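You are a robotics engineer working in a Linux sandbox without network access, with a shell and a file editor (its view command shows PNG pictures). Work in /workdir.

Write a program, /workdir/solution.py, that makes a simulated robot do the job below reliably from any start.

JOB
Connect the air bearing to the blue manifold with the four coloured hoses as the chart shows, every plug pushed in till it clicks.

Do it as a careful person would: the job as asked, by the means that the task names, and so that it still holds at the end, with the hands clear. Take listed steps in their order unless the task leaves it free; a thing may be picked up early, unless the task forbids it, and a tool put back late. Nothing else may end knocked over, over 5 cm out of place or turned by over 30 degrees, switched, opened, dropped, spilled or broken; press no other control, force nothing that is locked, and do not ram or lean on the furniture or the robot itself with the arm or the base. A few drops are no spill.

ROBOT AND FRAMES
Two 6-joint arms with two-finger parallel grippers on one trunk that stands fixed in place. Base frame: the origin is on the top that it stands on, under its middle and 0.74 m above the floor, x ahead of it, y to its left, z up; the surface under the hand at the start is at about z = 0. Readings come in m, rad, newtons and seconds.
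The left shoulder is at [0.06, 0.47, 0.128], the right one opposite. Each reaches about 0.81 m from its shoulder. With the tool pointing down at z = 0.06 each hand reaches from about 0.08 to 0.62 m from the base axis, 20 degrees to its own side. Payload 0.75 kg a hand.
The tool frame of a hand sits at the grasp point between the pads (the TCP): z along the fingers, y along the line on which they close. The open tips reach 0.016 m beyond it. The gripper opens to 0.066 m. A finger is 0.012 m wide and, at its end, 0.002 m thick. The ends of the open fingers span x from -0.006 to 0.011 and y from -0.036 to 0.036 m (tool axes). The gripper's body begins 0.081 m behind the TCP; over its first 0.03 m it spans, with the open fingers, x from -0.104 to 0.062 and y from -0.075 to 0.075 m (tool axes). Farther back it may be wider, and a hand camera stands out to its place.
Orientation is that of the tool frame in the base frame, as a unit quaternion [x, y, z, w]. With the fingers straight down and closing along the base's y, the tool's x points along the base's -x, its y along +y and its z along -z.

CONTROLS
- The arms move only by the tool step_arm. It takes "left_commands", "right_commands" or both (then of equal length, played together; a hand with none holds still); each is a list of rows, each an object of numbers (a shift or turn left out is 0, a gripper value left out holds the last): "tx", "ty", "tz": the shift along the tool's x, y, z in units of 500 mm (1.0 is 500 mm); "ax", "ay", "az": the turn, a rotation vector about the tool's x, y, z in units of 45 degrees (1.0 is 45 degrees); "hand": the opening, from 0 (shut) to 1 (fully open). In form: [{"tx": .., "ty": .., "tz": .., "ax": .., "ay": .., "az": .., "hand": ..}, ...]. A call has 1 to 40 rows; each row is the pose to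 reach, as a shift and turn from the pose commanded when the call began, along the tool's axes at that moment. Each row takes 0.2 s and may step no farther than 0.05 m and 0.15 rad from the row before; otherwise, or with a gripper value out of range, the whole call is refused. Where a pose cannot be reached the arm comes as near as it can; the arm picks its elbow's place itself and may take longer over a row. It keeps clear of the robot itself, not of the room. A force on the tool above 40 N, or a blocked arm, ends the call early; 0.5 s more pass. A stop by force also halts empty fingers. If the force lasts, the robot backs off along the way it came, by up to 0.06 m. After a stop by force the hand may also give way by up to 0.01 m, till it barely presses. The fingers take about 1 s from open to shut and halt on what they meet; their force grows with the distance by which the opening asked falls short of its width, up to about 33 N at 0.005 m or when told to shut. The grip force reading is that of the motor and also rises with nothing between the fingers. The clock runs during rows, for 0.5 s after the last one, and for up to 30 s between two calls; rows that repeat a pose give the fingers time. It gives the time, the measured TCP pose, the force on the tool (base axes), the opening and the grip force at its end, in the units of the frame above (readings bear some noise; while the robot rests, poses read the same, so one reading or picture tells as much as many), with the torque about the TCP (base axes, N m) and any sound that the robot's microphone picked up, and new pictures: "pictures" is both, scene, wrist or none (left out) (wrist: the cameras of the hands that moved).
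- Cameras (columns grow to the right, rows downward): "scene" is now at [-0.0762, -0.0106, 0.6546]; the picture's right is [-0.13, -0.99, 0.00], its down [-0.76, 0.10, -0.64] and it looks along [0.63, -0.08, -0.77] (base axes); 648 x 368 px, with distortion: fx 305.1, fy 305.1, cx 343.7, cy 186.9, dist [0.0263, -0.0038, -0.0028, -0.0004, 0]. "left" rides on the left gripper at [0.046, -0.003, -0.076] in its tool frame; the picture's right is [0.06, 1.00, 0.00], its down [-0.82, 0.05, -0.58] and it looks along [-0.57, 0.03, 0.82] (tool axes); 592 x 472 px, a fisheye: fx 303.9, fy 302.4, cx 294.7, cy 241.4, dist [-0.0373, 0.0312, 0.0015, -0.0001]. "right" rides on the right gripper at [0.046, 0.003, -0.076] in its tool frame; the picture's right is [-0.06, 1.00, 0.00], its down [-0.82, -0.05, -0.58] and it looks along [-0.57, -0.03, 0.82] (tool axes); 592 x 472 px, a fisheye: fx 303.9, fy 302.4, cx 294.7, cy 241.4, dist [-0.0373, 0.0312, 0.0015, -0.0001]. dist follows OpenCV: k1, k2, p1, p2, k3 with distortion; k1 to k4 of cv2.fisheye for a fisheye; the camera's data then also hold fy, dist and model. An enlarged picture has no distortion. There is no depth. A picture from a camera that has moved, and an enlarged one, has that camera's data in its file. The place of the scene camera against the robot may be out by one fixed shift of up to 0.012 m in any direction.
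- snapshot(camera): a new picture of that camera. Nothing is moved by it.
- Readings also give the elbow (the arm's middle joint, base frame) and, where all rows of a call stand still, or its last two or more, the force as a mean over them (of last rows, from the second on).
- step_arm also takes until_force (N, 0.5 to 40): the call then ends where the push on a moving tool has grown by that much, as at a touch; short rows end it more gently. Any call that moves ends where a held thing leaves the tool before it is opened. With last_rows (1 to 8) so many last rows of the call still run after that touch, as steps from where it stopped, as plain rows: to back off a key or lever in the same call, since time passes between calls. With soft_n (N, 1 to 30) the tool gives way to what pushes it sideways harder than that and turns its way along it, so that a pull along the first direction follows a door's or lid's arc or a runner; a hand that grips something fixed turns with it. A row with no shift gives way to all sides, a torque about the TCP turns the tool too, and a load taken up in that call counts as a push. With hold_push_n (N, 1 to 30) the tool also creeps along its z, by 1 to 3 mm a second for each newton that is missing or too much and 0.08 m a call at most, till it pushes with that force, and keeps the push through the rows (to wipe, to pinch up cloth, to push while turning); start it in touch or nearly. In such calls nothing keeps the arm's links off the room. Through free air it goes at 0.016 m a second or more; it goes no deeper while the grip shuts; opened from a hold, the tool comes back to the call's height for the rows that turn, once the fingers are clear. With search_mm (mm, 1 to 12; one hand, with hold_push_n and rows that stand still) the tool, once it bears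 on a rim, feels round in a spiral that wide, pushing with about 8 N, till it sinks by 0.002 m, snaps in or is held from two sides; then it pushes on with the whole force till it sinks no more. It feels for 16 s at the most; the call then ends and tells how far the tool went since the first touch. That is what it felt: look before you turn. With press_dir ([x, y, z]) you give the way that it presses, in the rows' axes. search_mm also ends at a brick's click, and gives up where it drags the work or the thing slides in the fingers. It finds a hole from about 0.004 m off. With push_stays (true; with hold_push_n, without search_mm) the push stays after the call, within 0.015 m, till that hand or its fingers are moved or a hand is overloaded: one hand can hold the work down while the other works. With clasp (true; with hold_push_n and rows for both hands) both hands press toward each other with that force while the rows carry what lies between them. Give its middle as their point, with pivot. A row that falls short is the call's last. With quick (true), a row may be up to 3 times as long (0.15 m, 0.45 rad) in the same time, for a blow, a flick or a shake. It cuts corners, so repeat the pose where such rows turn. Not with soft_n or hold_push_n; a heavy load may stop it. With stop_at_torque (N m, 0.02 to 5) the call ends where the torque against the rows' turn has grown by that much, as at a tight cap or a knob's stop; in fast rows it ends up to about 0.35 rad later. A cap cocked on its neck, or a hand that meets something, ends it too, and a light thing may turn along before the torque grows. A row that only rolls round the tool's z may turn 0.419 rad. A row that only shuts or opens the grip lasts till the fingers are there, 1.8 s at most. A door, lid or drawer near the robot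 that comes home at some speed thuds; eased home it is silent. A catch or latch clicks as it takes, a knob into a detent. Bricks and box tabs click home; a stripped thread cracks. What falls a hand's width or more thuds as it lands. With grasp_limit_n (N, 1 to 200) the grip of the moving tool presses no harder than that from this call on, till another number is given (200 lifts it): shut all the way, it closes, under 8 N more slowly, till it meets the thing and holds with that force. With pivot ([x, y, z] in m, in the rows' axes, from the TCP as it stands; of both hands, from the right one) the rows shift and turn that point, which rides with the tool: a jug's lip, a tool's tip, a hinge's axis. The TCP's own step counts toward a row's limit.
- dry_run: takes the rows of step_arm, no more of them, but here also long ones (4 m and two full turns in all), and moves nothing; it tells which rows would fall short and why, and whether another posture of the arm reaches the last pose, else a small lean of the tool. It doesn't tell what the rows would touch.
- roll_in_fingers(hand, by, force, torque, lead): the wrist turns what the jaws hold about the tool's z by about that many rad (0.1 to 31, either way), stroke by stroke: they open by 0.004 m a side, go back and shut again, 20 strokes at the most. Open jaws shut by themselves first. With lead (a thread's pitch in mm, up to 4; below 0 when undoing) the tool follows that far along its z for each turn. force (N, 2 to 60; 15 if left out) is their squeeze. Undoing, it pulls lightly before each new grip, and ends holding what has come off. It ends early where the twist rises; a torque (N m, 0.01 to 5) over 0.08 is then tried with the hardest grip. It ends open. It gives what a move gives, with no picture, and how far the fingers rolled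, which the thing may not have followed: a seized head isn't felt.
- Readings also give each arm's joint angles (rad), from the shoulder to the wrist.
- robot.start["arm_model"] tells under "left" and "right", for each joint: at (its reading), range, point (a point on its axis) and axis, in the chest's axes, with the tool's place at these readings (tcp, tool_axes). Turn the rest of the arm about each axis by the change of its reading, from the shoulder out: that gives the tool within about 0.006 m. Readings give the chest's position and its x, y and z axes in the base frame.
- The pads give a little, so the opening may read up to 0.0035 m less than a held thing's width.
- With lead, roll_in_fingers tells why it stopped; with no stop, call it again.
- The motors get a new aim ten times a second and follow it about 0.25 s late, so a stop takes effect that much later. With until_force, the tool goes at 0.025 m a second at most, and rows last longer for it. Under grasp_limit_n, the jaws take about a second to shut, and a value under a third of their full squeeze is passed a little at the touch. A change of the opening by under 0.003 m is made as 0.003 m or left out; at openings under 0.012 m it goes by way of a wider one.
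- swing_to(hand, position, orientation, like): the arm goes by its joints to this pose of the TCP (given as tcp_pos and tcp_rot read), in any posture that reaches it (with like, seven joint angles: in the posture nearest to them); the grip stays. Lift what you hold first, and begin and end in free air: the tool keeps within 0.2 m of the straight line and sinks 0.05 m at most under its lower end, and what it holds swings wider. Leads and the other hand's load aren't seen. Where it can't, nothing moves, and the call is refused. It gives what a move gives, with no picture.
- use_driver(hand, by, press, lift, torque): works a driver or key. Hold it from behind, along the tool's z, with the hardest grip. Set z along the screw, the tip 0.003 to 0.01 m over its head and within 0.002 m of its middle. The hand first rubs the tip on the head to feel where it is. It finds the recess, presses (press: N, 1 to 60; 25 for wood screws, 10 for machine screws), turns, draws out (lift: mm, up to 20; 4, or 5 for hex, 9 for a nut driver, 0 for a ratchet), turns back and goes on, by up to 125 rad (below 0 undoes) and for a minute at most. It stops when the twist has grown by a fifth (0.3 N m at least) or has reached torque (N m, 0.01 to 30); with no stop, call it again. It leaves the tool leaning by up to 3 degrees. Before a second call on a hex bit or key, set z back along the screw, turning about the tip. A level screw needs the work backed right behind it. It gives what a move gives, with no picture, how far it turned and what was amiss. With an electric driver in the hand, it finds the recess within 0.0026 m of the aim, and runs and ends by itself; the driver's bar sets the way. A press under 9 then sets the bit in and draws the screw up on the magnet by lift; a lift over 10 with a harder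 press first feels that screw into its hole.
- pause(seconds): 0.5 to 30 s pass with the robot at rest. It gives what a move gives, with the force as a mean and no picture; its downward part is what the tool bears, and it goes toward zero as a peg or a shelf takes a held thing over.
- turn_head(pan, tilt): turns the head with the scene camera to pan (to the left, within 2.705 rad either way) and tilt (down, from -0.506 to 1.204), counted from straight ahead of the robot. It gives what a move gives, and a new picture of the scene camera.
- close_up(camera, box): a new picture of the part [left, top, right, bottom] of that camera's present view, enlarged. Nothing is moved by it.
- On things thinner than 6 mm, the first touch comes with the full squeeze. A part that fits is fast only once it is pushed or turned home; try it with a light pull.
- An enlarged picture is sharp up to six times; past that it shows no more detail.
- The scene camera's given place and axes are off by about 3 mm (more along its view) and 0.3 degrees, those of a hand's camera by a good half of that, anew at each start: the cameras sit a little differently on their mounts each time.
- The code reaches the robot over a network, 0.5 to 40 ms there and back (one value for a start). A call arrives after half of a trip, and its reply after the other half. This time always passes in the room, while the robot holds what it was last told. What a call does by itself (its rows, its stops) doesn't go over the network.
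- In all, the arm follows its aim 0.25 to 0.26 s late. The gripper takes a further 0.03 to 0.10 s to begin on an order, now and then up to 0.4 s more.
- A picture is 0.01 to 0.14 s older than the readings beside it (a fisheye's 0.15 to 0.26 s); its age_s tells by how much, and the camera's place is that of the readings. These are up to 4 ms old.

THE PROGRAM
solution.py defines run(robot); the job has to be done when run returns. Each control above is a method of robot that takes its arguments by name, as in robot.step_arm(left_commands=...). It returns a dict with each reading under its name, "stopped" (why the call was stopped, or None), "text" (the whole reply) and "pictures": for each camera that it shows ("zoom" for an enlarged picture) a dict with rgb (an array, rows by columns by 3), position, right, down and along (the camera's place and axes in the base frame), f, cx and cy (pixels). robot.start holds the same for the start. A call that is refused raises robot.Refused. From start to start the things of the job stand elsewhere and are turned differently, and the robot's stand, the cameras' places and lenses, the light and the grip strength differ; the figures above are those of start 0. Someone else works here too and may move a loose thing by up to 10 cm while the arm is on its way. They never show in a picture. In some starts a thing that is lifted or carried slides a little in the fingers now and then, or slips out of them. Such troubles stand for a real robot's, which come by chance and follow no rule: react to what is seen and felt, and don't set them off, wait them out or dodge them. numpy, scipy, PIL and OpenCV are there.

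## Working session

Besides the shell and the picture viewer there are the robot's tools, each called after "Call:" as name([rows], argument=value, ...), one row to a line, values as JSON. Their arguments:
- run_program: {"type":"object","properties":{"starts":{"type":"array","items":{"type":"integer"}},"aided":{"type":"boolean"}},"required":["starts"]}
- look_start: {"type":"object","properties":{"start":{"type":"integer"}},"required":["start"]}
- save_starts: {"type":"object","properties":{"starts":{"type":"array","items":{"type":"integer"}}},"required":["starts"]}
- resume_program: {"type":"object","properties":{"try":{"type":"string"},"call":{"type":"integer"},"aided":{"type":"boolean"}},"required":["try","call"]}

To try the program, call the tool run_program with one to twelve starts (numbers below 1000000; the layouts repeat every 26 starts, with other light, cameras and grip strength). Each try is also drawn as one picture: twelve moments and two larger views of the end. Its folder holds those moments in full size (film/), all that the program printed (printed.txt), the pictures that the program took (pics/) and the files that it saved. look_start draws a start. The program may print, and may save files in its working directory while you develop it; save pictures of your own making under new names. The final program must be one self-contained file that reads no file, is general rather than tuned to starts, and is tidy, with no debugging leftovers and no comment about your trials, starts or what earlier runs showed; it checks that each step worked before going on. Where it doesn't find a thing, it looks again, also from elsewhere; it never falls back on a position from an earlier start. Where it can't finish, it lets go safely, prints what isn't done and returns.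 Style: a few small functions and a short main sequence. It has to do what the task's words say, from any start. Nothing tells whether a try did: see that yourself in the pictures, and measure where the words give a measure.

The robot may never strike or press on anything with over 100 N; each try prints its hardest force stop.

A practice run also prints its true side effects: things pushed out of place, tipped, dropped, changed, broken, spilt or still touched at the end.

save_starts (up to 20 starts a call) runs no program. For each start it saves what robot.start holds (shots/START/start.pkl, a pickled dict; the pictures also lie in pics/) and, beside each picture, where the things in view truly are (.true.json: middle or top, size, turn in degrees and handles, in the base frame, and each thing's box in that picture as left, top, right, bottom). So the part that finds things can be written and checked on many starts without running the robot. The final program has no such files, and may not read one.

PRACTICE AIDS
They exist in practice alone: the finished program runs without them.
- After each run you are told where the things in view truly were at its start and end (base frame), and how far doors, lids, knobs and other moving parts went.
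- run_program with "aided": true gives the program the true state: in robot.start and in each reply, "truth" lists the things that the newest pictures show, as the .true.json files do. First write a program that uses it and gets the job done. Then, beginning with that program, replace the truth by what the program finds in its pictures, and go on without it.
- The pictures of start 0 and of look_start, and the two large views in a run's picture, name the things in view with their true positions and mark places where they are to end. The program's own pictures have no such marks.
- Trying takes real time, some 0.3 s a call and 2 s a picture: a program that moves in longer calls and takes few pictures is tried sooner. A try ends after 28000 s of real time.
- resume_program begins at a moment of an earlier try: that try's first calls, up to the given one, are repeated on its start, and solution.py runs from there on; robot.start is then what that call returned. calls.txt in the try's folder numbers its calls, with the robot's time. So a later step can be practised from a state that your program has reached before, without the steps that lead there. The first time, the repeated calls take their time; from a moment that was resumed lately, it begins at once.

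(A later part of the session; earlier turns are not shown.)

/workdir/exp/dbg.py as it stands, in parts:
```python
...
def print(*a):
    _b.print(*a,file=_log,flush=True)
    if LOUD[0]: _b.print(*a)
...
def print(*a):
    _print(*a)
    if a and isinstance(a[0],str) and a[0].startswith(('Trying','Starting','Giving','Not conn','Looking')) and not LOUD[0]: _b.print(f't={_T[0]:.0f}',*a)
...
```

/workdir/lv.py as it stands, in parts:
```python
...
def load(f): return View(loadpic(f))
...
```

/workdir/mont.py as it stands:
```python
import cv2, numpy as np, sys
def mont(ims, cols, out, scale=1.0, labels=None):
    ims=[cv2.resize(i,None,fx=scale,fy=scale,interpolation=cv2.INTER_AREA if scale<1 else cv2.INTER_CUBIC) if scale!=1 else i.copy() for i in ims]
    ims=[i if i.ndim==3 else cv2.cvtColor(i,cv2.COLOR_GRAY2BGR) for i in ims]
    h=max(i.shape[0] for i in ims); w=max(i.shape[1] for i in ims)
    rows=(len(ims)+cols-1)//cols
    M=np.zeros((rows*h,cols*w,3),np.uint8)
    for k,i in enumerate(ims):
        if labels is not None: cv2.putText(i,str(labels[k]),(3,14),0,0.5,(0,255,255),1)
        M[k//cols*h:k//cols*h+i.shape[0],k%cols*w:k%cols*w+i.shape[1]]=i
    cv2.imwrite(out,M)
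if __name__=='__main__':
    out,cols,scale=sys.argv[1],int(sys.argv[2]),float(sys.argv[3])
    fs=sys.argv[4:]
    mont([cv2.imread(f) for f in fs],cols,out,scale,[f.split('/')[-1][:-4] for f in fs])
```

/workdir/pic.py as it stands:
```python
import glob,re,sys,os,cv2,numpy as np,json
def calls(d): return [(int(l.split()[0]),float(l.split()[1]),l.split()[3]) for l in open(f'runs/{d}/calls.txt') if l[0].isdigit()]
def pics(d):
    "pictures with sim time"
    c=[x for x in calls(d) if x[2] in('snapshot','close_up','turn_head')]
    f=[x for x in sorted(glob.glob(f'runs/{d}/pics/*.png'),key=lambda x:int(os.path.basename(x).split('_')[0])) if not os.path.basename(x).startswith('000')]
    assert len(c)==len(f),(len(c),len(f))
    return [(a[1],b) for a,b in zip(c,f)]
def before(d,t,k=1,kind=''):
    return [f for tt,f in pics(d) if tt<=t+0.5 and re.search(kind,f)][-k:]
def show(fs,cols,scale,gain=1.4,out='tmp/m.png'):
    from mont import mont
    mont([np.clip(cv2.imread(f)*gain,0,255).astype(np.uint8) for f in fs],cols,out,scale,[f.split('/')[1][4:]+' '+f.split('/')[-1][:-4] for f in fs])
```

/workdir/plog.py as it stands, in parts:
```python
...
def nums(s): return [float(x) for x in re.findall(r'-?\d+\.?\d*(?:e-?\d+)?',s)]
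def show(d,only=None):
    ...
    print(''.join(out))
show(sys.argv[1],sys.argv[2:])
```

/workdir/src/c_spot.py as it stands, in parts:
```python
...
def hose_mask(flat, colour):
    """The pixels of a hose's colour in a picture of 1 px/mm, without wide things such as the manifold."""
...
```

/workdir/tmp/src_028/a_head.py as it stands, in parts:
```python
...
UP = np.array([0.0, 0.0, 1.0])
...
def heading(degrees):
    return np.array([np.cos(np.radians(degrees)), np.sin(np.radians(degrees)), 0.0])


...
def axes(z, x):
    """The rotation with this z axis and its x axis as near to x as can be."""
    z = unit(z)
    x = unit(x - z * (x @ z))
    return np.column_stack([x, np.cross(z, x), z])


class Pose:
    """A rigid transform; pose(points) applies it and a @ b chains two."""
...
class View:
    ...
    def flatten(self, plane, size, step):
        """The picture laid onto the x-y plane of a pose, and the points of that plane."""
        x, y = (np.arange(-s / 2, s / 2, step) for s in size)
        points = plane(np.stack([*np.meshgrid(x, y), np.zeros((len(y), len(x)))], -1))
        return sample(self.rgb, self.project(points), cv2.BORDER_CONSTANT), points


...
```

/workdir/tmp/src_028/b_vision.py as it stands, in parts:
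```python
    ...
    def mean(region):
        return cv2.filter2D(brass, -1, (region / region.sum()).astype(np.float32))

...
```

View /workdir/tmp/m.png

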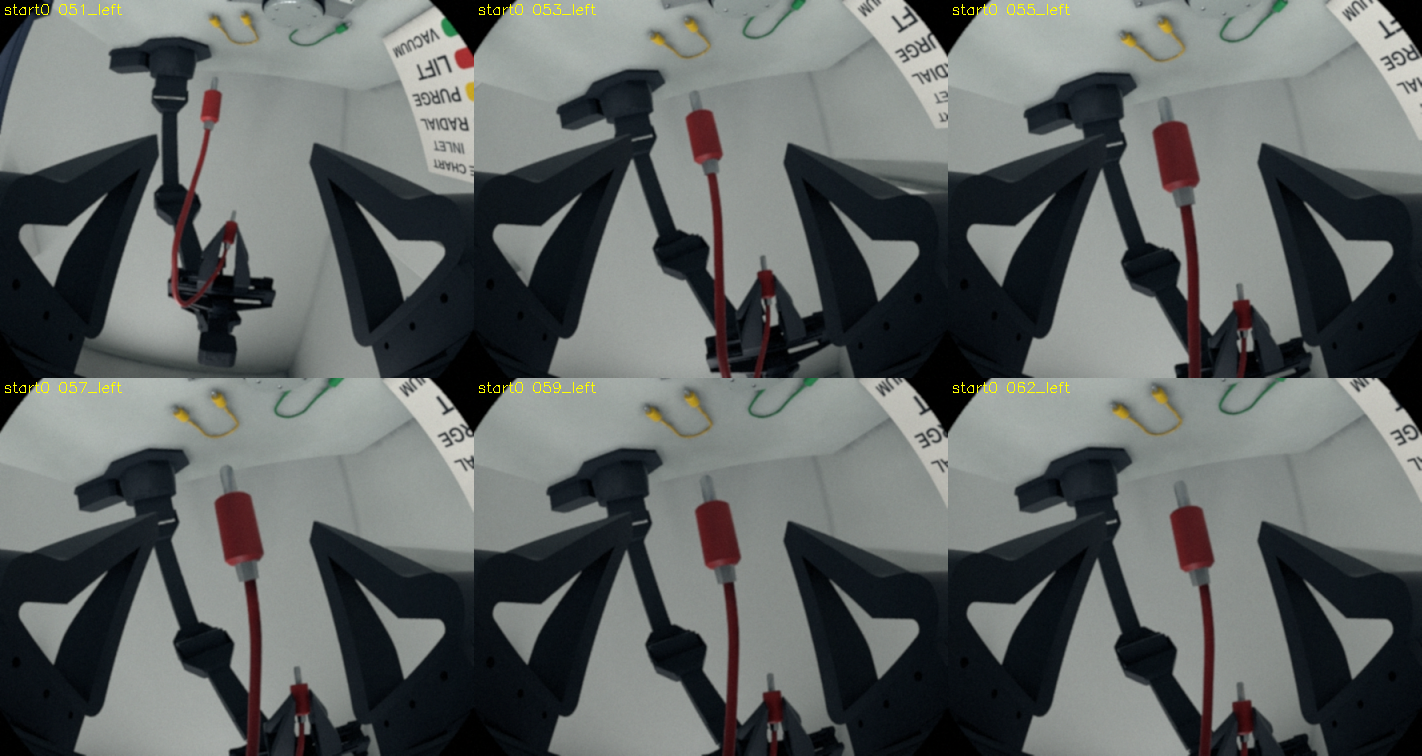

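```bash
cd /workdir && cat > th.py <<'EOF'
import sys,re,glob
from plog import nums
EOF
sed -i 's/^show(sys.argv\[1\],sys.argv\[2:\])/if __name__=="__main__": show(sys.argv[1],sys.argv[2:])/' plog.py
cat >> th.py <<'EOF'
for d in sorted(glob.glob(f'runs/{sys.argv[1]}_start*')):
    L=open(d+'/log.txt').read().split('\n'); seq=[]; col=''
    for i,l in enumerate(L):
        w=l.split()
        if l.startswith('====='): col=w[1]; seq=[]
        if w[:1]==['pic']: P=w[1]
        if w[:1]==['held_plug']: seq=[]; n=nums(l); lean=n[6]
        if w[:1]==['find_plug']:
            n=nums(l)
            if n[2]>0.08: seq.append((P,n))
        if w[:1]==['grip'] and seq:
            n=seq[0][1]
            print(d[9:],col,w[1][0],'p'+seq[0][0],f'L{lean:.0f} dx {(n[0]-.25)*1000:.0f} y {n[1]*1000:.0f} z {n[2]*1000:.0f} ax {n[3]:.2f} {n[4]:.2f} n{len(seq)} ymoves',[int(s[1][7]) for s in seq[2:]],'op',w[2]); seq=[]
        if l.startswith('Trying') and 'expected' in l: print(d[9:],col,'p'+P,f'L{lean:.0f} NOTFOUND',len(seq)); seq=[]
EOF
python3 th.py 031
```

```text
start0 red r p10 L89 dx 51 y 17 z 204 ax -0.04 0.31 n4 ymoves [-1, 0] op 0.0142
start0 red l p17 L47 dx -18 y -26 z 233 ax 0.04 -0.24 n6 ymoves [1, -6, -14, -17] op 0.0
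start0 red l p24 L48 dx -1 y -30 z 215 ax -0.10 -0.21 n4 ymoves [1, 1] op 0.0144
start0 yellow l p80 L93 dx 53 y -20 z 206 ax -0.01 -0.26 n4 ymoves [2, 0] op 0.0144
start0 yellow r p87 L49 dx -4 y 25 z 233 ax -0.10 0.20 n6 ymoves [-2, -1, 0, -1] op 0.0144
start0 blue p156 L96 NOTFOUND 0
start0 blue p161 L97 NOTFOUND 3
start0 blue p165 L98 NOTFOUND 2
start0 blue r p167 L98 dx 43 y -6 z 165 ax -0.12 -0.08 n4 ymoves [-1, 0] op 0.0146
start0 blue l p174 L51 dx -8 y -6 z 200 ax 0.48 -0.00 n4 ymoves [2, 0] op 0.0144
start0 green l p237 L93 dx 52 y -16 z 206 ax -0.01 -0.23 n4 ymoves [1, 0] op 0.0144
start0 green r p244 L47 dx -2 y 28 z 230 ax -0.13 0.25 n4 ymoves [-2, -1] op 0.012
start0 green r p249 L49 dx 11 y 30 z 220 ax -0.27 0.27 n4 ymoves [-1, -1] op 0.0122
start1 red r p10 L90 dx 26 y 20 z 189 ax -0.07 0.22 n4 ymoves [-1, -1] op 0.0145
start1 red l p17 L48 dx -24 y -30 z 238 ax -0.03 -0.25 n6 ymoves [1, -3, -11, -8] op 0.0
start1 red l p24 L49 dx -5 y -30 z 226 ax -0.20 -0.25 n6 ymoves [1, 1, 0, 0] op 0.0145
start1 yellow l p80 L86 dx 50 y -15 z 237 ax -0.11 -0.26 n5 ymoves [1, 1, 0] op 0.0145
start1 yellow r p88 L48 dx -47 y 29 z 205 ax -0.08 0.24 n6 ymoves [-1, 1, 4, 5] op 0.0145
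start1 yellow r p97 L49 dx -41 y 24 z 203 ax -0.09 0.26 n4 ymoves [-2, -1] op 0.0145
start1 blue r p149 L93 dx -58 y 4 z 200 ax -0.01 0.29 n4 ymoves [-1, 0] op 0.0145
start1 blue l p156 L46 dx 17 y -22 z 233 ax -0.01 -0.18 n6 ymoves [-3, 3, 1, 2] op 0.0142
start1 green l p215 L87 dx 47 y -14 z 236 ax -0.12 -0.26 n4 ymoves [0, 1] op 0.0145
start1 green r p222 L49 dx -51 y 35 z 201 ax -0.09 0.21 n6 ymoves [-2, 11, 25, 21] op 0.0
start1 green r p229 L50 dx -35 y 28 z 188 ax -0.20 0.20 n6 ymoves [-1, 1, -2, -1] op 0.0145
start18 red r p10 L85 dx -35 y 28 z 250 ax -0.06 0.32 n4 ymoves [-1, -1] op 0.0132
start18 red l p17 L47 dx 6 y -23 z 205 ax 0.03 -0.30 n4 ymoves [2, 0] op 0.0146
start18 yellow l p69 L93 dx -54 y -2 z 188 ax 0.02 -0.30 n4 ymoves [1, 0] op 0.0143
start18 yellow r p76 L48 dx 29 y 23 z 231 ax -0.01 0.32 n6 ymoves [-1, 11, 20, 22] op 0.0
start18 yellow r p83 L49 dx 28 y 29 z 224 ax -0.04 0.33 n6 ymoves [-2, 5, 14, 18] op 0.0
start18 yellow r p90 L49 dx 27 y 34 z 218 ax -0.05 0.33 n6 ymoves [-2, 6, 12, 16] op 0.0
start18 yellow r p97 L50 dx 28 y 35 z 219 ax -0.06 0.33 n6 ymoves [-1, 6, 11, 14] op 0.0
start18 yellow r p104 L50 dx 28 y 39 z 215 ax -0.06 0.33 n6 ymoves [-1, 8, 12, 14] op 0.0146
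start18 yellow r p113 L54 dx 30 y 37 z 207 ax -0.07 0.32 n6 ymoves [0, 2, 9, 8] op 0.0146
start18 yellow r p122 L54 dx 30 y 33 z 218 ax -0.06 0.35 n6 ymoves [-1, 6, 12, 13] op 0.0144
start18 yellow r p131 L50 dx 28 y 37 z 210 ax -0.07 0.32 n6 ymoves [-1, 11, 13, 14] op 0.0148
start18 yellow r p140 L50 dx 24 y 34 z 211 ax -0.07 0.32 n6 ymoves [-2, 6, 13, 14] op 0.0132
start18 yellow r p154 L89 dx 47 y 11 z 235 ax -0.54 0.07 n6 ymoves [-8, 0, 1, 0] op 0.0143
start18 yellow l p163 L44 dx -47 y -45 z 178 ax 0.07 -0.26 n4 ymoves [1, 0] op 0.0143
start18 blue r p216 L87 dx -39 y 20 z 234 ax -0.01 0.33 n6 ymoves [1, -2, 0, -1] op 0.014
start18 blue l p225 L47 dx 15 y -27 z 203 ax 0.11 -0.27 n6 ymoves [0, -1, -7, -8] op 0.0146
start18 blue l p234 L47 dx 15 y -32 z 209 ax 0.11 -0.28 n4 ymoves [2, 0] op 0.0144
start18 green l p295 L94 dx -60 y -8 z 191 ax 0.06 -0.24 n4 ymoves [1, 0] op 0.0146
start18 green r p302 L49 dx 31 y 25 z 226 ax -0.05 0.30 n6 ymoves [-1, 13, 20, 23] op 0.0
start18 green r p309 L50 dx 31 y 24 z 218 ax -0.09 0.10 n6 ymoves [1, 11, 16, 21] op 0.0
start18 green r p316 L50 dx 35 y 27 z 214 ax -0.08 0.26 n6 ymoves [-1, 1, 7, 9] op 0.0143
start18 green r p325 L50 dx 33 y 33 z 216 ax -0.08 0.24 n6 ymoves [-1, 7, 14, 17] op 0.0
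start18 green r p332 L51 dx 34 y 32 z 212 ax -0.08 0.28 n4 ymoves [-1, 0] op 0.0122
start18 green r p339 L51 dx 32 y 29 z 211 ax -0.10 0.28 n6 ymoves [-2, 6, 12, 7] op 0.0146
start2 red r p10 L94 dx 59 y 11 z 213 ax -0.06 0.33 n6 ymoves [1, -1, 0, 0] op 0.0146
start2 red l p19 L48 dx -16 y -22 z 231 ax 0.02 -0.29 n6 ymoves [2, -3, -8, -9] op 0.0146
start2 red l p28 L48 dx -11 y -26 z 231 ax 0.01 -0.28 n6 ymoves [1, -5, -10, -14] op 0.0
start2 red l p35 L49 dx -1 y -18 z 215 ax -0.07 -0.27 n4 ymoves [1, 0] op 0.0146
start2 yellow l p90 L95 dx 50 y -5 z 208 ax 0.00 -0.27 n4 ymoves [1, 1] op 0.0144
start2 yellow r p97 L49 dx -4 y 35 z 244 ax -0.02 0.29 n6 ymoves [-2, 1, 0, 3] op 0.0144
start2 blue r p154 L94 dx 63 y 12 z 213 ax -0.08 0.33 n4 ymoves [1, -1] op 0.0146
start2 blue l p161 L46 dx -13 y -19 z 226 ax 0.04 -0.28 n6 ymoves [1, -4, -11, -13] op 0.0
start2 blue l p168 L47 dx 2 y -21 z 217 ax -0.05 -0.29 n6 ymoves [0, 1, 0, 0] op 0.0144
start2 blue l p177 L47 dx 3 y -21 z 206 ax -0.04 -0.22 n4 ymoves [2, 1] op 0.0144
start2 green l p234 L95 dx -40 y -2 z 207 ax 0.03 -0.35 n4 ymoves [0, 0] op 0.0146
start2 green r p241 L47 dx 47 y 30 z 218 ax -0.05 0.30 n6 ymoves [-1, -1, -1, 0] op 0.0144
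start3 red r p9 L90 dx 57 y 13 z 218 ax -0.11 0.28 n4 ymoves [-1, 0] op 0.0147
start3 red l p16 L48 dx -19 y -21 z 210 ax 0.02 -0.21 n6 ymoves [-1, -3, -11, -11] op 0.0
start3 red l p23 L50 dx 0 y -24 z 198 ax -0.13 -0.19 n4 ymoves [1, 0] op 0.0144
start3 yellow l p93 L93 dx -45 y -4 z 189 ax 0.06 -0.30 n4 ymoves [1, 0] op 0.0146
start3 yellow r p100 L47 dx 30 y 13 z 218 ax -0.00 0.35 n6 ymoves [0, 10, -5, -1] op 0.0144
start3 blue r p155 L90 dx -37 y 12 z 223 ax -0.05 0.30 n6 ymoves [-1, -1, 0, 0] op 0.0147
start3 blue l p164 L64 dx 23 y -11 z 216 ax 0.08 -0.24 n6 ymoves [0, -3, -7, -10] op 0.0
start3 blue l p171 L50 dx 28 y -19 z 202 ax 0.05 -0.25 n6 ymoves [0, -4, -10, -12] op 0.0
start3 blue l p178 L50 dx 30 y -24 z 197 ax 0.01 -0.26 n6 ymoves [0, -3, -8, -9] op 0.0
start3 blue l p185 L51 dx 32 y -25 z 193 ax -0.01 -0.24 n6 ymoves [1, -3, -7, -10] op 0.0
start3 blue l p192 L51 dx 31 y -27 z 191 ax -0.02 -0.24 n6 ymoves [1, -2, -6, -7] op 0.0144
start3 blue r p201 L46 dx -8 y 26 z 211 ax 0.27 0.38 n5 ymoves [-2, 0, 1] op 0.0147
start3 blue l p209 L49 dx 39 y -35 z 184 ax -0.03 -0.29 n4 ymoves [2, 0] op 0.0148
start3 green l p263 L93 dx 38 y -6 z 187 ax 0.05 -0.24 n4 ymoves [0, 0] op 0.0144
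start3 green r p270 L49 dx -7 y 24 z 223 ax -0.09 0.31 n4 ymoves [-2, 0] op 0.0144
start4 red r p11 L89 dx 57 y 11 z 240 ax -0.11 0.30 n4 ymoves [-2, 0] op 0.015
start4 red l p18 L46 dx -32 y -29 z 214 ax 0.01 -0.23 n6 ymoves [1, -3, -10, -10] op 0.0
start4 red l p25 L47 dx -9 y -31 z 195 ax -0.19 -0.19 n4 ymoves [1, 1] op 0.0147
start4 yellow l p77 L93 dx 36 y -14 z 183 ax -0.03 -0.23 n4 ymoves [1, 0] op 0.0147
start4 yellow r p84 L48 dx -15 y 23 z 242 ax 0.00 0.32 n6 ymoves [-2, 0, 0, 0] op 0.0147
start4 blue r p137 L89 dx -35 y 8 z 245 ax 0.01 0.29 n4 ymoves [-3, 0] op 0.0147
start4 blue l p144 L47 dx 22 y -31 z 212 ax 0.02 -0.07 n6 ymoves [-1, -5, -12, -13] op 0.0
start4 blue l p151 L48 dx 27 y -39 z 201 ax -0.02 -0.26 n6 ymoves [1, -2, -6, -6] op 0.0
start4 blue l p158 L51 dx 26 y -36 z 194 ax -0.04 -0.26 n6 ymoves [1, 0, -5, -6] op 0.0147
start4 blue l p167 L50 dx 28 y -39 z 192 ax -0.04 -0.28 n6 ymoves [1, -1, -4, -3] op 0.0147
start4 blue l p176 L54 dx 26 y -36 z 177 ax -0.02 -0.28 n6 ymoves [1, -2, -5, -6] op 0.0147
start4 blue l p185 L56 dx 25 y -34 z 177 ax -0.02 -0.30 n6 ymoves [1, -1, -7, -9] op 0.0
start4 blue l p192 L58 dx 22 y -34 z 186 ax -0.03 -0.24 n6 ymoves [0, -3, -8, -8] op 0.0
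start4 blue l p199 L60 dx 25 y -37 z 184 ax -0.04 -0.26 n6 ymoves [1, -2, -5, -6] op 0.015
start4 blue r p208 L47 dx -14 y 14 z 236 ax 0.24 0.46 n4 ymoves [-3, 1] op 0.0144
start4 blue l p233 L82 dx 36 y -44 z 185 ax -0.10 -0.34 n4 ymoves [1, 0] op 0.0144
start4 blue r p240 L47 dx -16 y 18 z 240 ax 0.23 0.48 n4 ymoves [-1, 0] op 0.0144
start4 green l p296 L94 dx -56 y -4 z 187 ax 0.00 -0.30 n4 ymoves [0, 1] op 0.0144
start4 green r p303 L47 dx 27 y 18 z 236 ax -0.05 0.29 n6 ymoves [-2, 0, 1, 0] op 0.0144
start6 red r p9 L89 dx 35 y 25 z 216 ax -0.02 0.28 n4 ymoves [0, -1] op 0.0143
start6 red l p16 L47 dx -30 y -23 z 220 ax -0.04 -0.22 n6 ymoves [0, -3, -11, -9] op 0.0
start6 red l p23 L48 dx -4 y -18 z 206 ax -0.25 -0.13 n4 ymoves [0, 1] op 0.0147
start6 yellow l p77 L91 dx 44 y -20 z 207 ax -0.10 -0.21 n4 ymoves [1, 0] op 0.0143
start6 yellow r p84 L48 dx -30 y 31 z 226 ax -0.02 0.29 n5 ymoves [-1, -2, 1] op 0.0147
start6 blue r p133 L90 dx -60 y 21 z 219 ax 0.04 0.25 n4 ymoves [-1, 0] op 0.0143
start6 blue l p140 L47 dx 15 y -17 z 213 ax 0.04 -0.23 n6 ymoves [1, -2, -7, -7] op 0.0147
start6 blue l p149 L57 dx 13 y -15 z 209 ax 0.04 -0.25 n6 ymoves [2, -1, -6, -6] op 0.0147
start6 blue l p158 L48 dx 15 y -18 z 210 ax 0.06 -0.23 n6 ymoves [2, -3, -9, -9] op 0.0
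start6 blue l p165 L50 dx 33 y -12 z 201 ax 0.07 -0.15 n6 ymoves [0, -3, -9, -10] op 0.0
start6 blue l p172 L50 dx 24 y -28 z 197 ax -0.06 -0.26 n6 ymoves [1, -1, -5, -6] op 0.0147
start6 blue r p181 L83 dx -36 y 21 z 246 ax 0.38 0.20 n4 ymoves [-1, -1] op 0.0147
start6 blue l p188 L42 dx 37 y -39 z 210 ax -0.17 -0.31 n4 ymoves [2, 0] op 0.0143
start6 green l p243 L94 dx 38 y -16 z 204 ax -0.07 -0.25 n4 ymoves [0, 0] op 0.0143
start6 green r p250 L49 dx -24 y 29 z 221 ax -0.02 0.28 n6 ymoves [-1, 13, 21, 25] op 0.0
start6 green r p257 L50 dx -8 y 34 z 207 ax -0.15 0.23 n4 ymoves [-2, 0] op 0.0143
start8 red p9 L86 NOTFOUND 0
start8 red p11 L89 NOTFOUND 0
start8 red r p13 L88 dx -75 y 62 z 204 ax -0.07 0.27 n4 ymoves [-6, -1] op 0.0144
start8 red l p20 L47 dx -10 y -39 z 213 ax -0.17 -0.47 n4 ymoves [0, 0] op 0.0144
start8 yellow l p75 L89 dx 30 y -27 z 221 ax -0.07 -0.19 n4 ymoves [0, 1] op 0.0144
start8 yellow r p82 L52 dx -45 y 23 z 201 ax -0.04 0.17 n4 ymoves [-1, -1] op 0.0144
start8 blue r p132 L88 dx 31 y 29 z 201 ax -0.06 0.17 n4 ymoves [-1, 0] op 0.0144
start8 blue l p139 L49 dx -51 y -24 z 216 ax 0.02 -0.24 n4 ymoves [1, 0] op 0.0144
start8 green l p191 L86 dx 31 y -19 z 221 ax -0.05 -0.24 n4 ymoves [1, 0] op 0.0144
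start8 green r p198 L64 dx -44 y 25 z 208 ax -0.03 0.16 n6 ymoves [0, 9, 17, 22] op 0.0
start8 green r p205 L50 dx -53 y 39 z 189 ax 0.02 0.15 n6 ymoves [0, 1, -3, -1] op 0.0118
start8 green r p212 L50 dx -36 y 28 z 182 ax -0.13 0.22 n4 ymoves [1, -1] op 0.0141
```

```bash
cd /workdir && cat lv.py; cat > th2.py <<'EOF'
import sys,re,glob,json
from plog import nums
from pic import *
from lv import *
def trace(view,colour,plug):
    plane=Pose(plug.p,axes(np.cross(-plug.z,heading(0)),-plug.z))
    flat,points=view.flatten(plane,(0.25,0.2),0.001)
    mask=hose_mask(flat,colour); row=100
    for column in mask.T[150::4]:
        rows=np.flatnonzero(column)
        near=rows[np.abs(rows-row)<8]
        if len(near): row=near.mean()
    return (row-100)*0.001*plane.R[0,1], flat
ims=[]
for d in sorted(glob.glob(f'runs/{sys.argv[1]}_start*')):
    L=open(d+'/log.txt').read().split('\n'); seq=[]; col=''; PP=pics(d[5:])
    for i,l in enumerate(L):
        w=l.split()
        if l.startswith('====='): col=w[1]; seq=[]
        if w[:1]==['pic']: P=w[1]
        if w[:1]==['held_plug']: seq=[]; n=nums(l); lean=n[6]
        if w[:1]==['find_plug']:
            n=nums(l)
            if n[2]>0.08: seq.append((P,n))
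        if w[:1]==['grip'] and seq:
            n=seq[0][1]; plug=Pose(n[:3],axes(np.array(n[3:6]),heading(0)))
            v,flat=trace(load(PP[int(seq[0][0])][1]),col,plug)
            h=-0.25*0.125*np.sign(0.25-plug(-0.13*UP)[0])
            side=1 if w[1][0]=='l' else -1
            chase=-side*sum(int(s[1][7]) for s in seq[3:])
            ims.append((abs(v-h),f'{d[9:]} {col} {w[1][0]} p{seq[0][0]} L{lean:.0f} v {v*1000:.0f} gap {abs(v-h)*1000:.0f} chase {chase} op {w[2]}')); seq=[]
for a,b in sorted(ims): print(b)
EOF
python3 th2.py 031
```

```text
import json, glob, sys, time
for f in sorted(glob.glob('/workdir/src/*.py')): exec(open(f).read())
from mont import mont
np.set_printoptions(precision=4, suppress=True, linewidth=200)
def loadpic(f):
    p=json.load(open(f.replace('.png','.json')))
    p={k:(np.array(v) if isinstance(v,list) else v) for k,v in p.items()}
    p['rgb']=cv2.imread(f)[:,:,::-1].copy(); return p
def load(f): return View(loadpic(f))
def bgr(v,gain=1.0): return np.clip(v.rgb[:,:,::-1]*gain,0,255).astype(np.uint8).copy()
def dots(im,uv,col=(0,255,0)):
    for u in np.asarray(uv).reshape(-1,2):
        if np.isfinite(u).all() and abs(u).max()<5000: cv2.circle(im,tuple(int(round(k*16)) for k in u),12,col,-1,cv2.LINE_AA,4)
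def drawplug(im,v,pose,col=(0,255,0)):
    for pr in (BODY,STEM): dots(im,v.project(pose(silhouette(v,pose,pr,50)[0])),col)
def drawrings(im,v,T,S,col=(255,0,255)):
    for r in (RING_INNER,RING_OUTER): dots(im,v.project(T(S[:,None]+circle(r,20))),col)
start8 red r p13 L88 v -36 gap 5 chase -1 op 0.0144
start18 yellow r p140 L50 v 25 gap 6 chase 33 op 0.0132
start18 yellow r p131 L50 v 24 gap 7 chase 38 op 0.0148
start18 yellow r p113 L54 v 24 gap 7 chase 19 op 0.0146
start18 yellow r p104 L50 v 24 gap 7 chase 34 op 0.0146
start18 yellow r p97 L50 v 23 gap 8 chase 31 op 0.0
start18 yellow r p122 L54 v 23 gap 8 chase 31 op 0.0144
start18 yellow r p90 L49 v 23 gap 8 chase 34 op 0.0
start18 blue l p225 L47 v 23 gap 8 chase 16 op 0.0146
start18 blue l p234 L47 v 23 gap 8 chase 0 op 0.0144
start3 blue l p185 L51 v 22 gap 9 chase 20 op 0.0
start3 blue l p192 L51 v 22 gap 9 chase 15 op 0.0144
start18 yellow r p76 L48 v 21 gap 10 chase 53 op 0.0
start3 blue l p178 L50 v 21 gap 10 chase 20 op 0.0
start4 blue l p151 L48 v 21 gap 10 chase 14 op 0.0
start18 yellow r p83 L49 v 21 gap 10 chase 37 op 0.0
start4 blue l p176 L54 v 21 gap 10 chase 13 op 0.0147
start3 blue l p209 L49 v 21 gap 10 chase 0 op 0.0148
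start4 blue l p199 L60 v 21 gap 10 chase 13 op 0.015
start4 blue l p167 L50 v 21 gap 10 chase 8 op 0.0147
start2 red l p28 L48 v -20 gap 11 chase 29 op 0.0
start4 blue l p185 L56 v 20 gap 11 chase 17 op 0.0
start8 green r p205 L50 v -20 gap 11 chase -3 op 0.0118
start4 blue l p192 L58 v 20 gap 11 chase 19 op 0.0
start4 blue l p158 L51 v 20 gap 11 chase 11 op 0.0147
start6 blue l p172 L50 v 20 gap 11 chase 12 op 0.0147
start6 blue l p165 L50 v 20 gap 11 chase 22 op 0.0
start1 green r p222 L49 v -20 gap 11 chase 57 op 0.0
start2 red l p19 L48 v -19 gap 12 chase 20 op 0.0146
start3 blue l p171 L50 v 19 gap 12 chase 26 op 0.0
start4 blue l p144 L47 v 18 gap 13 chase 30 op 0.0
start0 red l p17 L47 v -18 gap 13 chase 37 op 0.0
start6 blue l p140 L47 v 18 gap 13 chase 16 op 0.0147
start6 blue l p149 L57 v 18 gap 13 chase 13 op 0.0147
start1 blue l p156 L46 v 18 gap 13 chase -6 op 0.0142
start6 red l p16 L47 v -18 gap 13 chase 23 op 0.0
start8 yellow r p82 L52 v -18 gap 13 chase -1 op 0.0144
start2 green r p241 L47 v 18 gap 13 chase -2 op 0.0144
start18 green r p325 L50 v 18 gap 13 chase 38 op 0.0
start6 blue l p158 L48 v 17 gap 14 chase 21 op 0.0
start18 green r p316 L50 v 17 gap 14 chase 17 op 0.0143
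start18 green r p332 L51 v 17 gap 14 chase 0 op 0.0122
start18 green r p309 L50 v 17 gap 14 chase 48 op 0.0
start1 red l p17 L48 v -17 gap 14 chase 22 op 0.0
start18 green r p302 L49 v 17 gap 14 chase 56 op 0.0
start18 green r p339 L51 v 17 gap 14 chase 25 op 0.0146
start3 yellow r p100 L47 v 16 gap 15 chase 4 op 0.0144
start4 red l p18 L46 v -16 gap 15 chase 23 op 0.0
start8 green r p198 L64 v -16 gap 15 chase 48 op 0.0
start18 yellow l p163 L44 v -16 gap 15 chase 0 op 0.0143
start1 yellow r p88 L48 v -16 gap 15 chase 10 op 0.0145
start1 yellow r p97 L49 v -16 gap 15 chase -1 op 0.0145
start3 blue l p164 L64 v 16 gap 15 chase 20 op 0.0
start4 yellow r p84 L48 v -15 gap 16 chase 0 op 0.0147
start4 blue l p233 L82 v 15 gap 16 chase 0 op 0.0144
start6 green r p250 L49 v -15 gap 16 chase 59 op 0.0
start2 blue l p161 L46 v -15 gap 16 chase 28 op 0.0
start2 yellow r p97 L49 v -14 gap 17 chase 4 op 0.0144
start8 blue l p139 L49 v -14 gap 17 chase 0 op 0.0144
start6 yellow r p84 L48 v -14 gap 17 chase -1 op 0.0147
start3 red l p16 L48 v -13 gap 18 chase 25 op 0.0
start6 blue l p188 L42 v 13 gap 18 chase 0 op 0.0143
start1 green r p229 L50 v -13 gap 18 chase -2 op 0.0145
start4 green r p303 L47 v 12 gap 19 chase 1 op 0.0144
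start8 green r p212 L50 v -12 gap 19 chase -1 op 0.0141
start18 red r p10 L85 v -11 gap 20 chase -1 op 0.0132
start0 blue r p167 L98 v 8 gap 23 chase 0 op 0.0146
start8 blue r p132 L88 v 5 gap 26 chase 0 op 0.0144
start3 red r p9 L90 v 1 gap 30 chase 0 op 0.0147
start4 red r p11 L89 v 1 gap 30 chase 0 op 0.015
start8 yellow l p75 L89 v 0 gap 31 chase -1 op 0.0144
start6 yellow l p77 L91 v 0 gap 31 chase 0 op 0.0143
start2 green l p234 L95 v 0 gap 31 chase 0 op 0.0146
start1 yellow l p80 L86 v -0 gap 32 chase -1 op 0.0145
start4 green l p296 L94 v 1 gap 32 chase -1 op 0.0144
start3 red l p23 L50 v -1 gap 33 chase 0 op 0.0144
start2 blue r p154 L94 v -1 gap 33 chase -1 op 0.0146
start0 red r p10 L89 v -1 gap 33 chase 0 op 0.0142
start6 red l p23 L48 v -2 gap 33 chase -1 op 0.0147
start4 red l p25 L47 v -2 gap 33 chase -1 op 0.0147
start6 green r p257 L50 v -2 gap 33 chase 0 op 0.0143
start8 green l p191 L86 v -2 gap 33 chase 0 op 0.0144
start4 yellow l p77 L93 v -2 gap 33 chase 0 op 0.0147
start2 red r p10 L94 v -2 gap 34 chase -1 op 0.0146
start6 red r p9 L89 v -2 gap 34 chase -1 op 0.0143
start18 red l p17 L47 v -3 gap 34 chase 0 op 0.0146
start18 yellow l p69 L93 v 3 gap 35 chase 0 op 0.0143
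start0 yellow l p80 L93 v -3 gap 35 chase 0 op 0.0144
start1 red r p10 L90 v -4 gap 35 chase -1 op 0.0145
start6 green l p243 L94 v -4 gap 35 chase 0 op 0.0143
start18 green l p295 L94 v 4 gap 35 chase 0 op 0.0146
start1 green l p215 L87 v -4 gap 36 chase -1 op 0.0145
start6 blue r p133 L90 v 4 gap 36 chase 0 op 0.0143
start4 blue r p137 L89 v 4 gap 36 chase 0 op 0.0147
start2 yellow l p90 L95 v -4 gap 36 chase -1 op 0.0144
start3 yellow l p93 L93 v 5 gap 36 chase 0 op 0.0146
start0 green l p237 L93 v -6 gap 38 chase 0 op 0.0144
start18 blue r p216 L87 v 6 gap 38 chase -3 op 0.014
start2 blue l p168 L47 v -7 gap 38 chase -1 op 0.0144
start0 green r p249 L49 v -7 gap 38 chase -1 op 0.0122
start2 blue l p177 L47 v -8 gap 39 chase -1 op 0.0144
start3 blue r p155 L90 v 8 gap 40 chase -1 op 0.0147
start3 green l p263 L93 v -9 gap 40 chase 0 op 0.0144
start0 red l p24 L48 v -10 gap 41 chase -1 op 0.0144
start0 blue l p174 L51 v 10 gap 41 chase 0 op 0.0144
start1 red l p24 L49 v -10 gap 42 chase -1 op 0.0145
start1 blue r p149 L93 v 13 gap 44 chase 0 op 0.0145
start3 green r p270 L49 v -15 gap 47 chase 0 op 0.0144
start2 red l p35 L49 v -15 gap 47 chase 0 op 0.0146
start0 green r p244 L47 v -18 gap 49 chase -1 op 0.012
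start0 yellow r p87 L49 v -19 gap 50 chase -2 op 0.0144
start6 blue r p181 L83 v 23 gap 54 chase -1 op 0.0147
start4 blue r p208 L47 v 28 gap 59 chase 1 op 0.0144
start4 blue r p240 L47 v 28 gap 59 chase 0 op 0.0144
start8 red l p20 L47 v -35 gap 67 chase 0 op 0.0144
start3 blue r p201 L46 v 40 gap 71 chase 1 op 0.0147
start18 yellow r p154 L89 v -49 gap 80 chase 1 op 0.0143
```

```bash
cd /workdir && python3 -c "
from pic import *
P=pics('031_start0'); Q=pics('031_start8'); R=pics('031_start4')
show([P[i][1] for i in (247,248,252,253,254,156,161,162,165,166)]+[Q[i][1] for i in (9,11)],4,0.6)
"; python3 plog.py 031_start0 green | cut -c1-400|head -12;  python3 plog.py 031_start4 blue | cut -c1-300; python3 plog.py 031_start18 yellow | cut -c1-300
```

```text
===== green t=478.0
 held: r[L93 a-1 r1 z10 NO] l[L48 a8 r2 z4] r[L94 a-1 r1 z10 NO] l[L47 a10 r2 z4]
t=531.7 p247 Trying again: the fingers missed the green plug.
t=551.4 p247  shake_out left
 held: l[L49 a8 r1 z5] l[L48 a11 r1 z4] r[L49 a9 r-2 z3] LOCl[1,7,5] LOCr[5,9,8]
 l t=572.2 E(-1,0,1): (-0,-1,17|-0,0|4,6) (2,-5,13|0,-0|4,5) (0,-0,6|0,-0|5,5) (-1,2,3|-0,1|6,6) (-1,2,-1|-0,0|6,5) (-1,2,-0|-0,1|5,6) (0,1,1|-1,2|5,5) (1,-0,1|-1,1|5,5) (2,-2,-0|-0,0|5,5) (1,-2,-1|-0,-0|5,5) (-1,-0,-2|-1,-1|6,5) (-1,-0,-2|-0,-2|5,5) (-1,-0,-1|-0,-1|6,4) (0,-1,-1|-0,-2|6,4) (0,-1,-3|-0,-3|6,6) F4 (0,-1,-5|-0,-2|6,5) F3 (0,-0,-8|0,-1|5,5)
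 r t=591.6 E(3,3,-2): (-2,2,18|-1,0|8,6) (-1,3,12|-0,1|7,6) (1,-1,4|0,-0|8,5) (1,-2,2|-0,-1|7,5) (-1,-1,0|-0,-1|8,5) (-0,2,-2|-0,3|8,5) (-0,-0,-2|-0,1|8,6) F-0 (-0,-1,-3|-0,-1|8,5) F2 (-0,-0,-3|0,-0|7,5) F5 (-0,0,-3|-0,1|8,4) F6 (-0,-1,-4|-0,-0|8,4) F7 (-0,0,-5|-0,1|7,5) F5 (-0,-0,-8|0,1|7,4) F9 (-0,1,-10|0,1|7,4)
 l t=606.1 E(-1,0,1): (0,-1,-10|0,-1|5,3) F8 (0,-1,-10|0,0|5,4) F12 (0,-2,-11|-0,-2|5,6) F13 (0,-2,-12|-0,-0|5,3) F21 (-0,-1,-12|-1,0|5,3) SNAP F15 (-0,-0,-16|0,3|5,3) F-2 (-0,2,-16|-0,6|6,3)
 r t=614.3 E(2,3,-3): (-0,0,-10|0,1|7,4) F10 (-0,0,-10|0,1|7,4) F12 (0,0,-11|0,1|7,3) F17 (0,1,-12|0,2|6,4) SNAP F16 (-0,-0,-16|0,-2|6,2) F-4 (-0,-1,-16|-0,-4|7,3)

===== blue t=255.6
 held: l[L89 a-1 r-1 z10 NO] l[L93 a0 r-1 z8 NO] r[L47 a6 r5 z4] r[L47 a6 r5 z4]
t=307.0 p149 Trying again: the fingers missed the blue plug.
t=327.0 p149  shake_out right
 held: r[L48 a6 r4 z5]
t=338.5 p156 Trying again: the fingers missed the blue plug.
t=358.3 p156  shake_out right
 held: r[L51 a5 r3 z5] l[L48 a-3 r7 z16 NO] r[L50 a6 r2 z4] r[L50 a6 r2 z5] l[L47 a1 r2 z14 NO] r[L50 a7 r2 z5] r[L54 a6 r0 z6] l[L48 a-3 r6 z16 NO] r[L54 a6 r0 z5] r[L56 a6 r0 z6 NO]
t=426.4 p190 Trying again: the fingers missed the blue plug.
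t=446.4 p190  shake_out right
 held: r[L58 a5 r0 z6 NO]
t=457.6 p197 Trying again: the fingers missed the blue plug.
t=477.5 p197  shake_out right
 held: r[L60 a5 r0 z6 NO] l[L47 a0 r5 z16 NO] r[L60 a6 r0 z6 NO] l[L47 a1 r4 z15 NO] l[L47 a1 r4 z14 NO] r[L49 a6 r2 z6]
t=514.0 p213 Starting over: the blue plugs do not come to sit well in the fingers.
===== blue t=525.8
t=531.0 p216 Starting over: the blue plug is not where it was expected.
===== blue t=537.9
t=541.2 p219 Starting over: the blue plug is not where it was expected.
===== blue t=545.6
t=550.8 p222 Starting over: the blue plug is not where it was expected.
===== blue t=557.5
t=560.9 p225 Starting over: the blue plug is not where it was expected.
===== blue t=565.4
 held: r[L82 a-2 r-0 z8 NO] l[L47 a7 r3 z5] r[L84 a-1 r-0 z8 NO] l[L47 a8 r2 z4] l[L48 a8 r2 z4] r[L48 a4 r2 z5] LOCl[3,-2,-1] LOCr[11,1,10]
 l t=621.4 E(-0,1,-4): (-2,-2,15|-0,-0|5,5) (-1,-3,9|-0,-1|5,6) (4,-2,7|1,-1|5,6) (2,1,3|0,1|6,5) (0,1,2|-0,1|7,5) (-0,-0,-1|-0,1|6,5) (-0,-1,-2|0,-3|6,6) F5 (-0,-1,-4|-1,-1|6,6) F7 (0,-1,-6|-1,0|6,5) F5 (0,-0,-8|-0,3|6,6)
 r t=632.3 E(3,3,-6): (-2,1,14|0,-0|8,7) (-1,3,10|0,1|8,7) (1,-0,4|0,0|8,6) (2,0,4|0,0|7,6) (2,0,4|0,1|7,5) (0,-0,0|0,0|7,7) (0,-0,-0|0,-0|7,6) (-0,0,-2|0,0|7,5) F8 (0,0,-3|0,0|8,6) F8 (0,-0,-5|0,0|7,6) F6 (-0,-0,-5|0,0|7,6) F11 (0,0,-6|0,2|8,5) F6 (0,1,-10|1,0|8,5)
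 l t=645.4 E(-1,2,-3): (0,-1,-9|0,2|6,5) F8 (0,-1,-9|1,1|6,5) F11 (0,-1,-11|0,1|6,4) F14 (0,-0,-11|0,-1|6,3) F20 (0,-0,-12|-0,-1|7,3) SNAP F18 LOCl[5,-1,1] (0,0,-16|-0,1|5,2) F1 LOCl[6,-1,1] (0,1,-16|-0,2|6,2)
 r t=654.3 E(3,3,-6): (0,1,-10|1,0|8,5) F8 (0,1,-10|0,0|8,4) F13 (0,1,-11|0,1|8,4) F13 (0,1,-12|-0,0|8,4) F16 (0,1,-12|0,0|8,4) SNAP F10 LOCr[12,-2,5] (0,1,-13|0,0|7,1) F2 LOCr[11,-1,8] (-0,-1,-16|-0,-3|7,0)

===== yellow t=116.4
 held: r[L93 a-0 r0 z10 NO] l[L49 a8 r-6 z5] r[L93 a0 r0 z10 NO] l[L48 a10 r-6 z4]
t=171.2 p81 Trying again: the fingers missed the yellow plug.
t=191.6 p81  shake_out left
 held: l[L49 a8 r-5 z5]
t=203.1 p88 Trying again: the fingers missed the yellow plug.
t=223.4 p88  shake_out left
 held: l[L49 a8 r-4 z5]
t=234.9 p95 Trying again: the fingers missed the yellow plug.
t=255.1 p95  shake_out left
 held: l[L50 a9 r-4 z5]
t=266.8 p102 Trying again: the fingers missed the yellow plug.
t=286.8 p102  shake_out left
 held: l[L50 a9 r-4 z5] l[L50 a11 r-4 z4] r[L47 a4 r-4 z23 NO] l[L54 a11 r-4 z4] l[L50 a11 r-3 z5] r[L48 a0 r-5 z21 NO] l[L54 a11 r-3 z5] l[L51 a11 r-3 z5] r[L48 a-0 r-12 z25 NO] l[L50 a11 r-3 z5] l[L51 a11 r-3 z5] r[L46 a4 r-3 z22 NO] l[L50 a11 r-3 z5] l[L51 a11 r-3 z5] r[L47 a-2 r-11 z26 NO]
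t=374.8 p147  >> step_arm ['stopped in row 8 (right hand): the held thing left the tool; the commanded pose is now the measured one']
t=374.8 p147 Starting over: a move was stopped (stopped in row 8 (right hand): the held thing left the tool; the commanded pose is now the measured one).
===== yellow t=390.2
 held: l[L89 a-3 r-0 z11 NO] l[L91 a-3 r0 z10 NO] r[L44 a7 r-6 z5] r[L44 a7 r-5 z5] l[L50 a8 r-6 z5] r[L44 a8 r-5 z5] LOCl[-11,-3,-1] LOCr[-4,6,9]
 l t=449.4 E(0,-0,-4): (-1,2,13|0,0|5,6) (0,-2,8|0,-0|6,7) (0,-2,4|1,-0|6,5) (1,-1,4|1,-0|6,5) (-1,0,2|1,-0|7,6) (-0,0,-1|1,-1|8,6) (0,-1,-3|1,-2|7,4) F6 (-0,-0,-5|0,-1|7,5) F8 (-0,-1,-5|0,-1|7,4) F5 (-0,0,-9|1,-1|6,5)
 r t=460.6 E(2,3,-3): (-3,2,16|-0,0|8,7) (-0,4,10|1,0|7,7) (0,-0,6|-0,-0|8,7) (-1,-1,3|-0,-0|8,6) (-1,0,-2|-0,1|8,6) (0,1,-4|-0,2|7,5) F5 (0,1,-4|-0,1|7,6) F8 (0,1,-6|0,1|7,6) F4 (0,1,-9|-0,1|7,5)
 l t=469.8 E(-0,-0,-4): (-0,0,-9|1,-0|6,5) F12 (-0,0,-10|1,-1|7,4) F12 (-0,-0,-11|0,-1|7,4) F13 (-0,0,-11|0,0|8,5) F17 (-0,-0,-12|0,0|8,5) F23 (0,-1,-12|1,1|7,5) SNAP F19 LOCl[-10,-5,1] (-0,0,-16|0,1|7,1) F-1 LOCl[-11,-4,0] (-0,1,-16|0,1|6,2)
 r t=480.5 E(1,3,-3): (0,1,-10|-0,2|7,4) F8 (0,1,-10|0,1|7,5) F11 (0,1,-11|0,0|7,5) F16 (0,1,-11|-0,-1|8,5) F18 (-0,0,-11|-1,-1|7,5) F18 (0,1,-12|-1,-1|8,4) SNAP F17 LOCr[0,3,8] (-0,1,-16|-0,1|7,2) F-1 LOCr[-1,3,8] (-0,-1,-16|-0,-0|7,1)
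```

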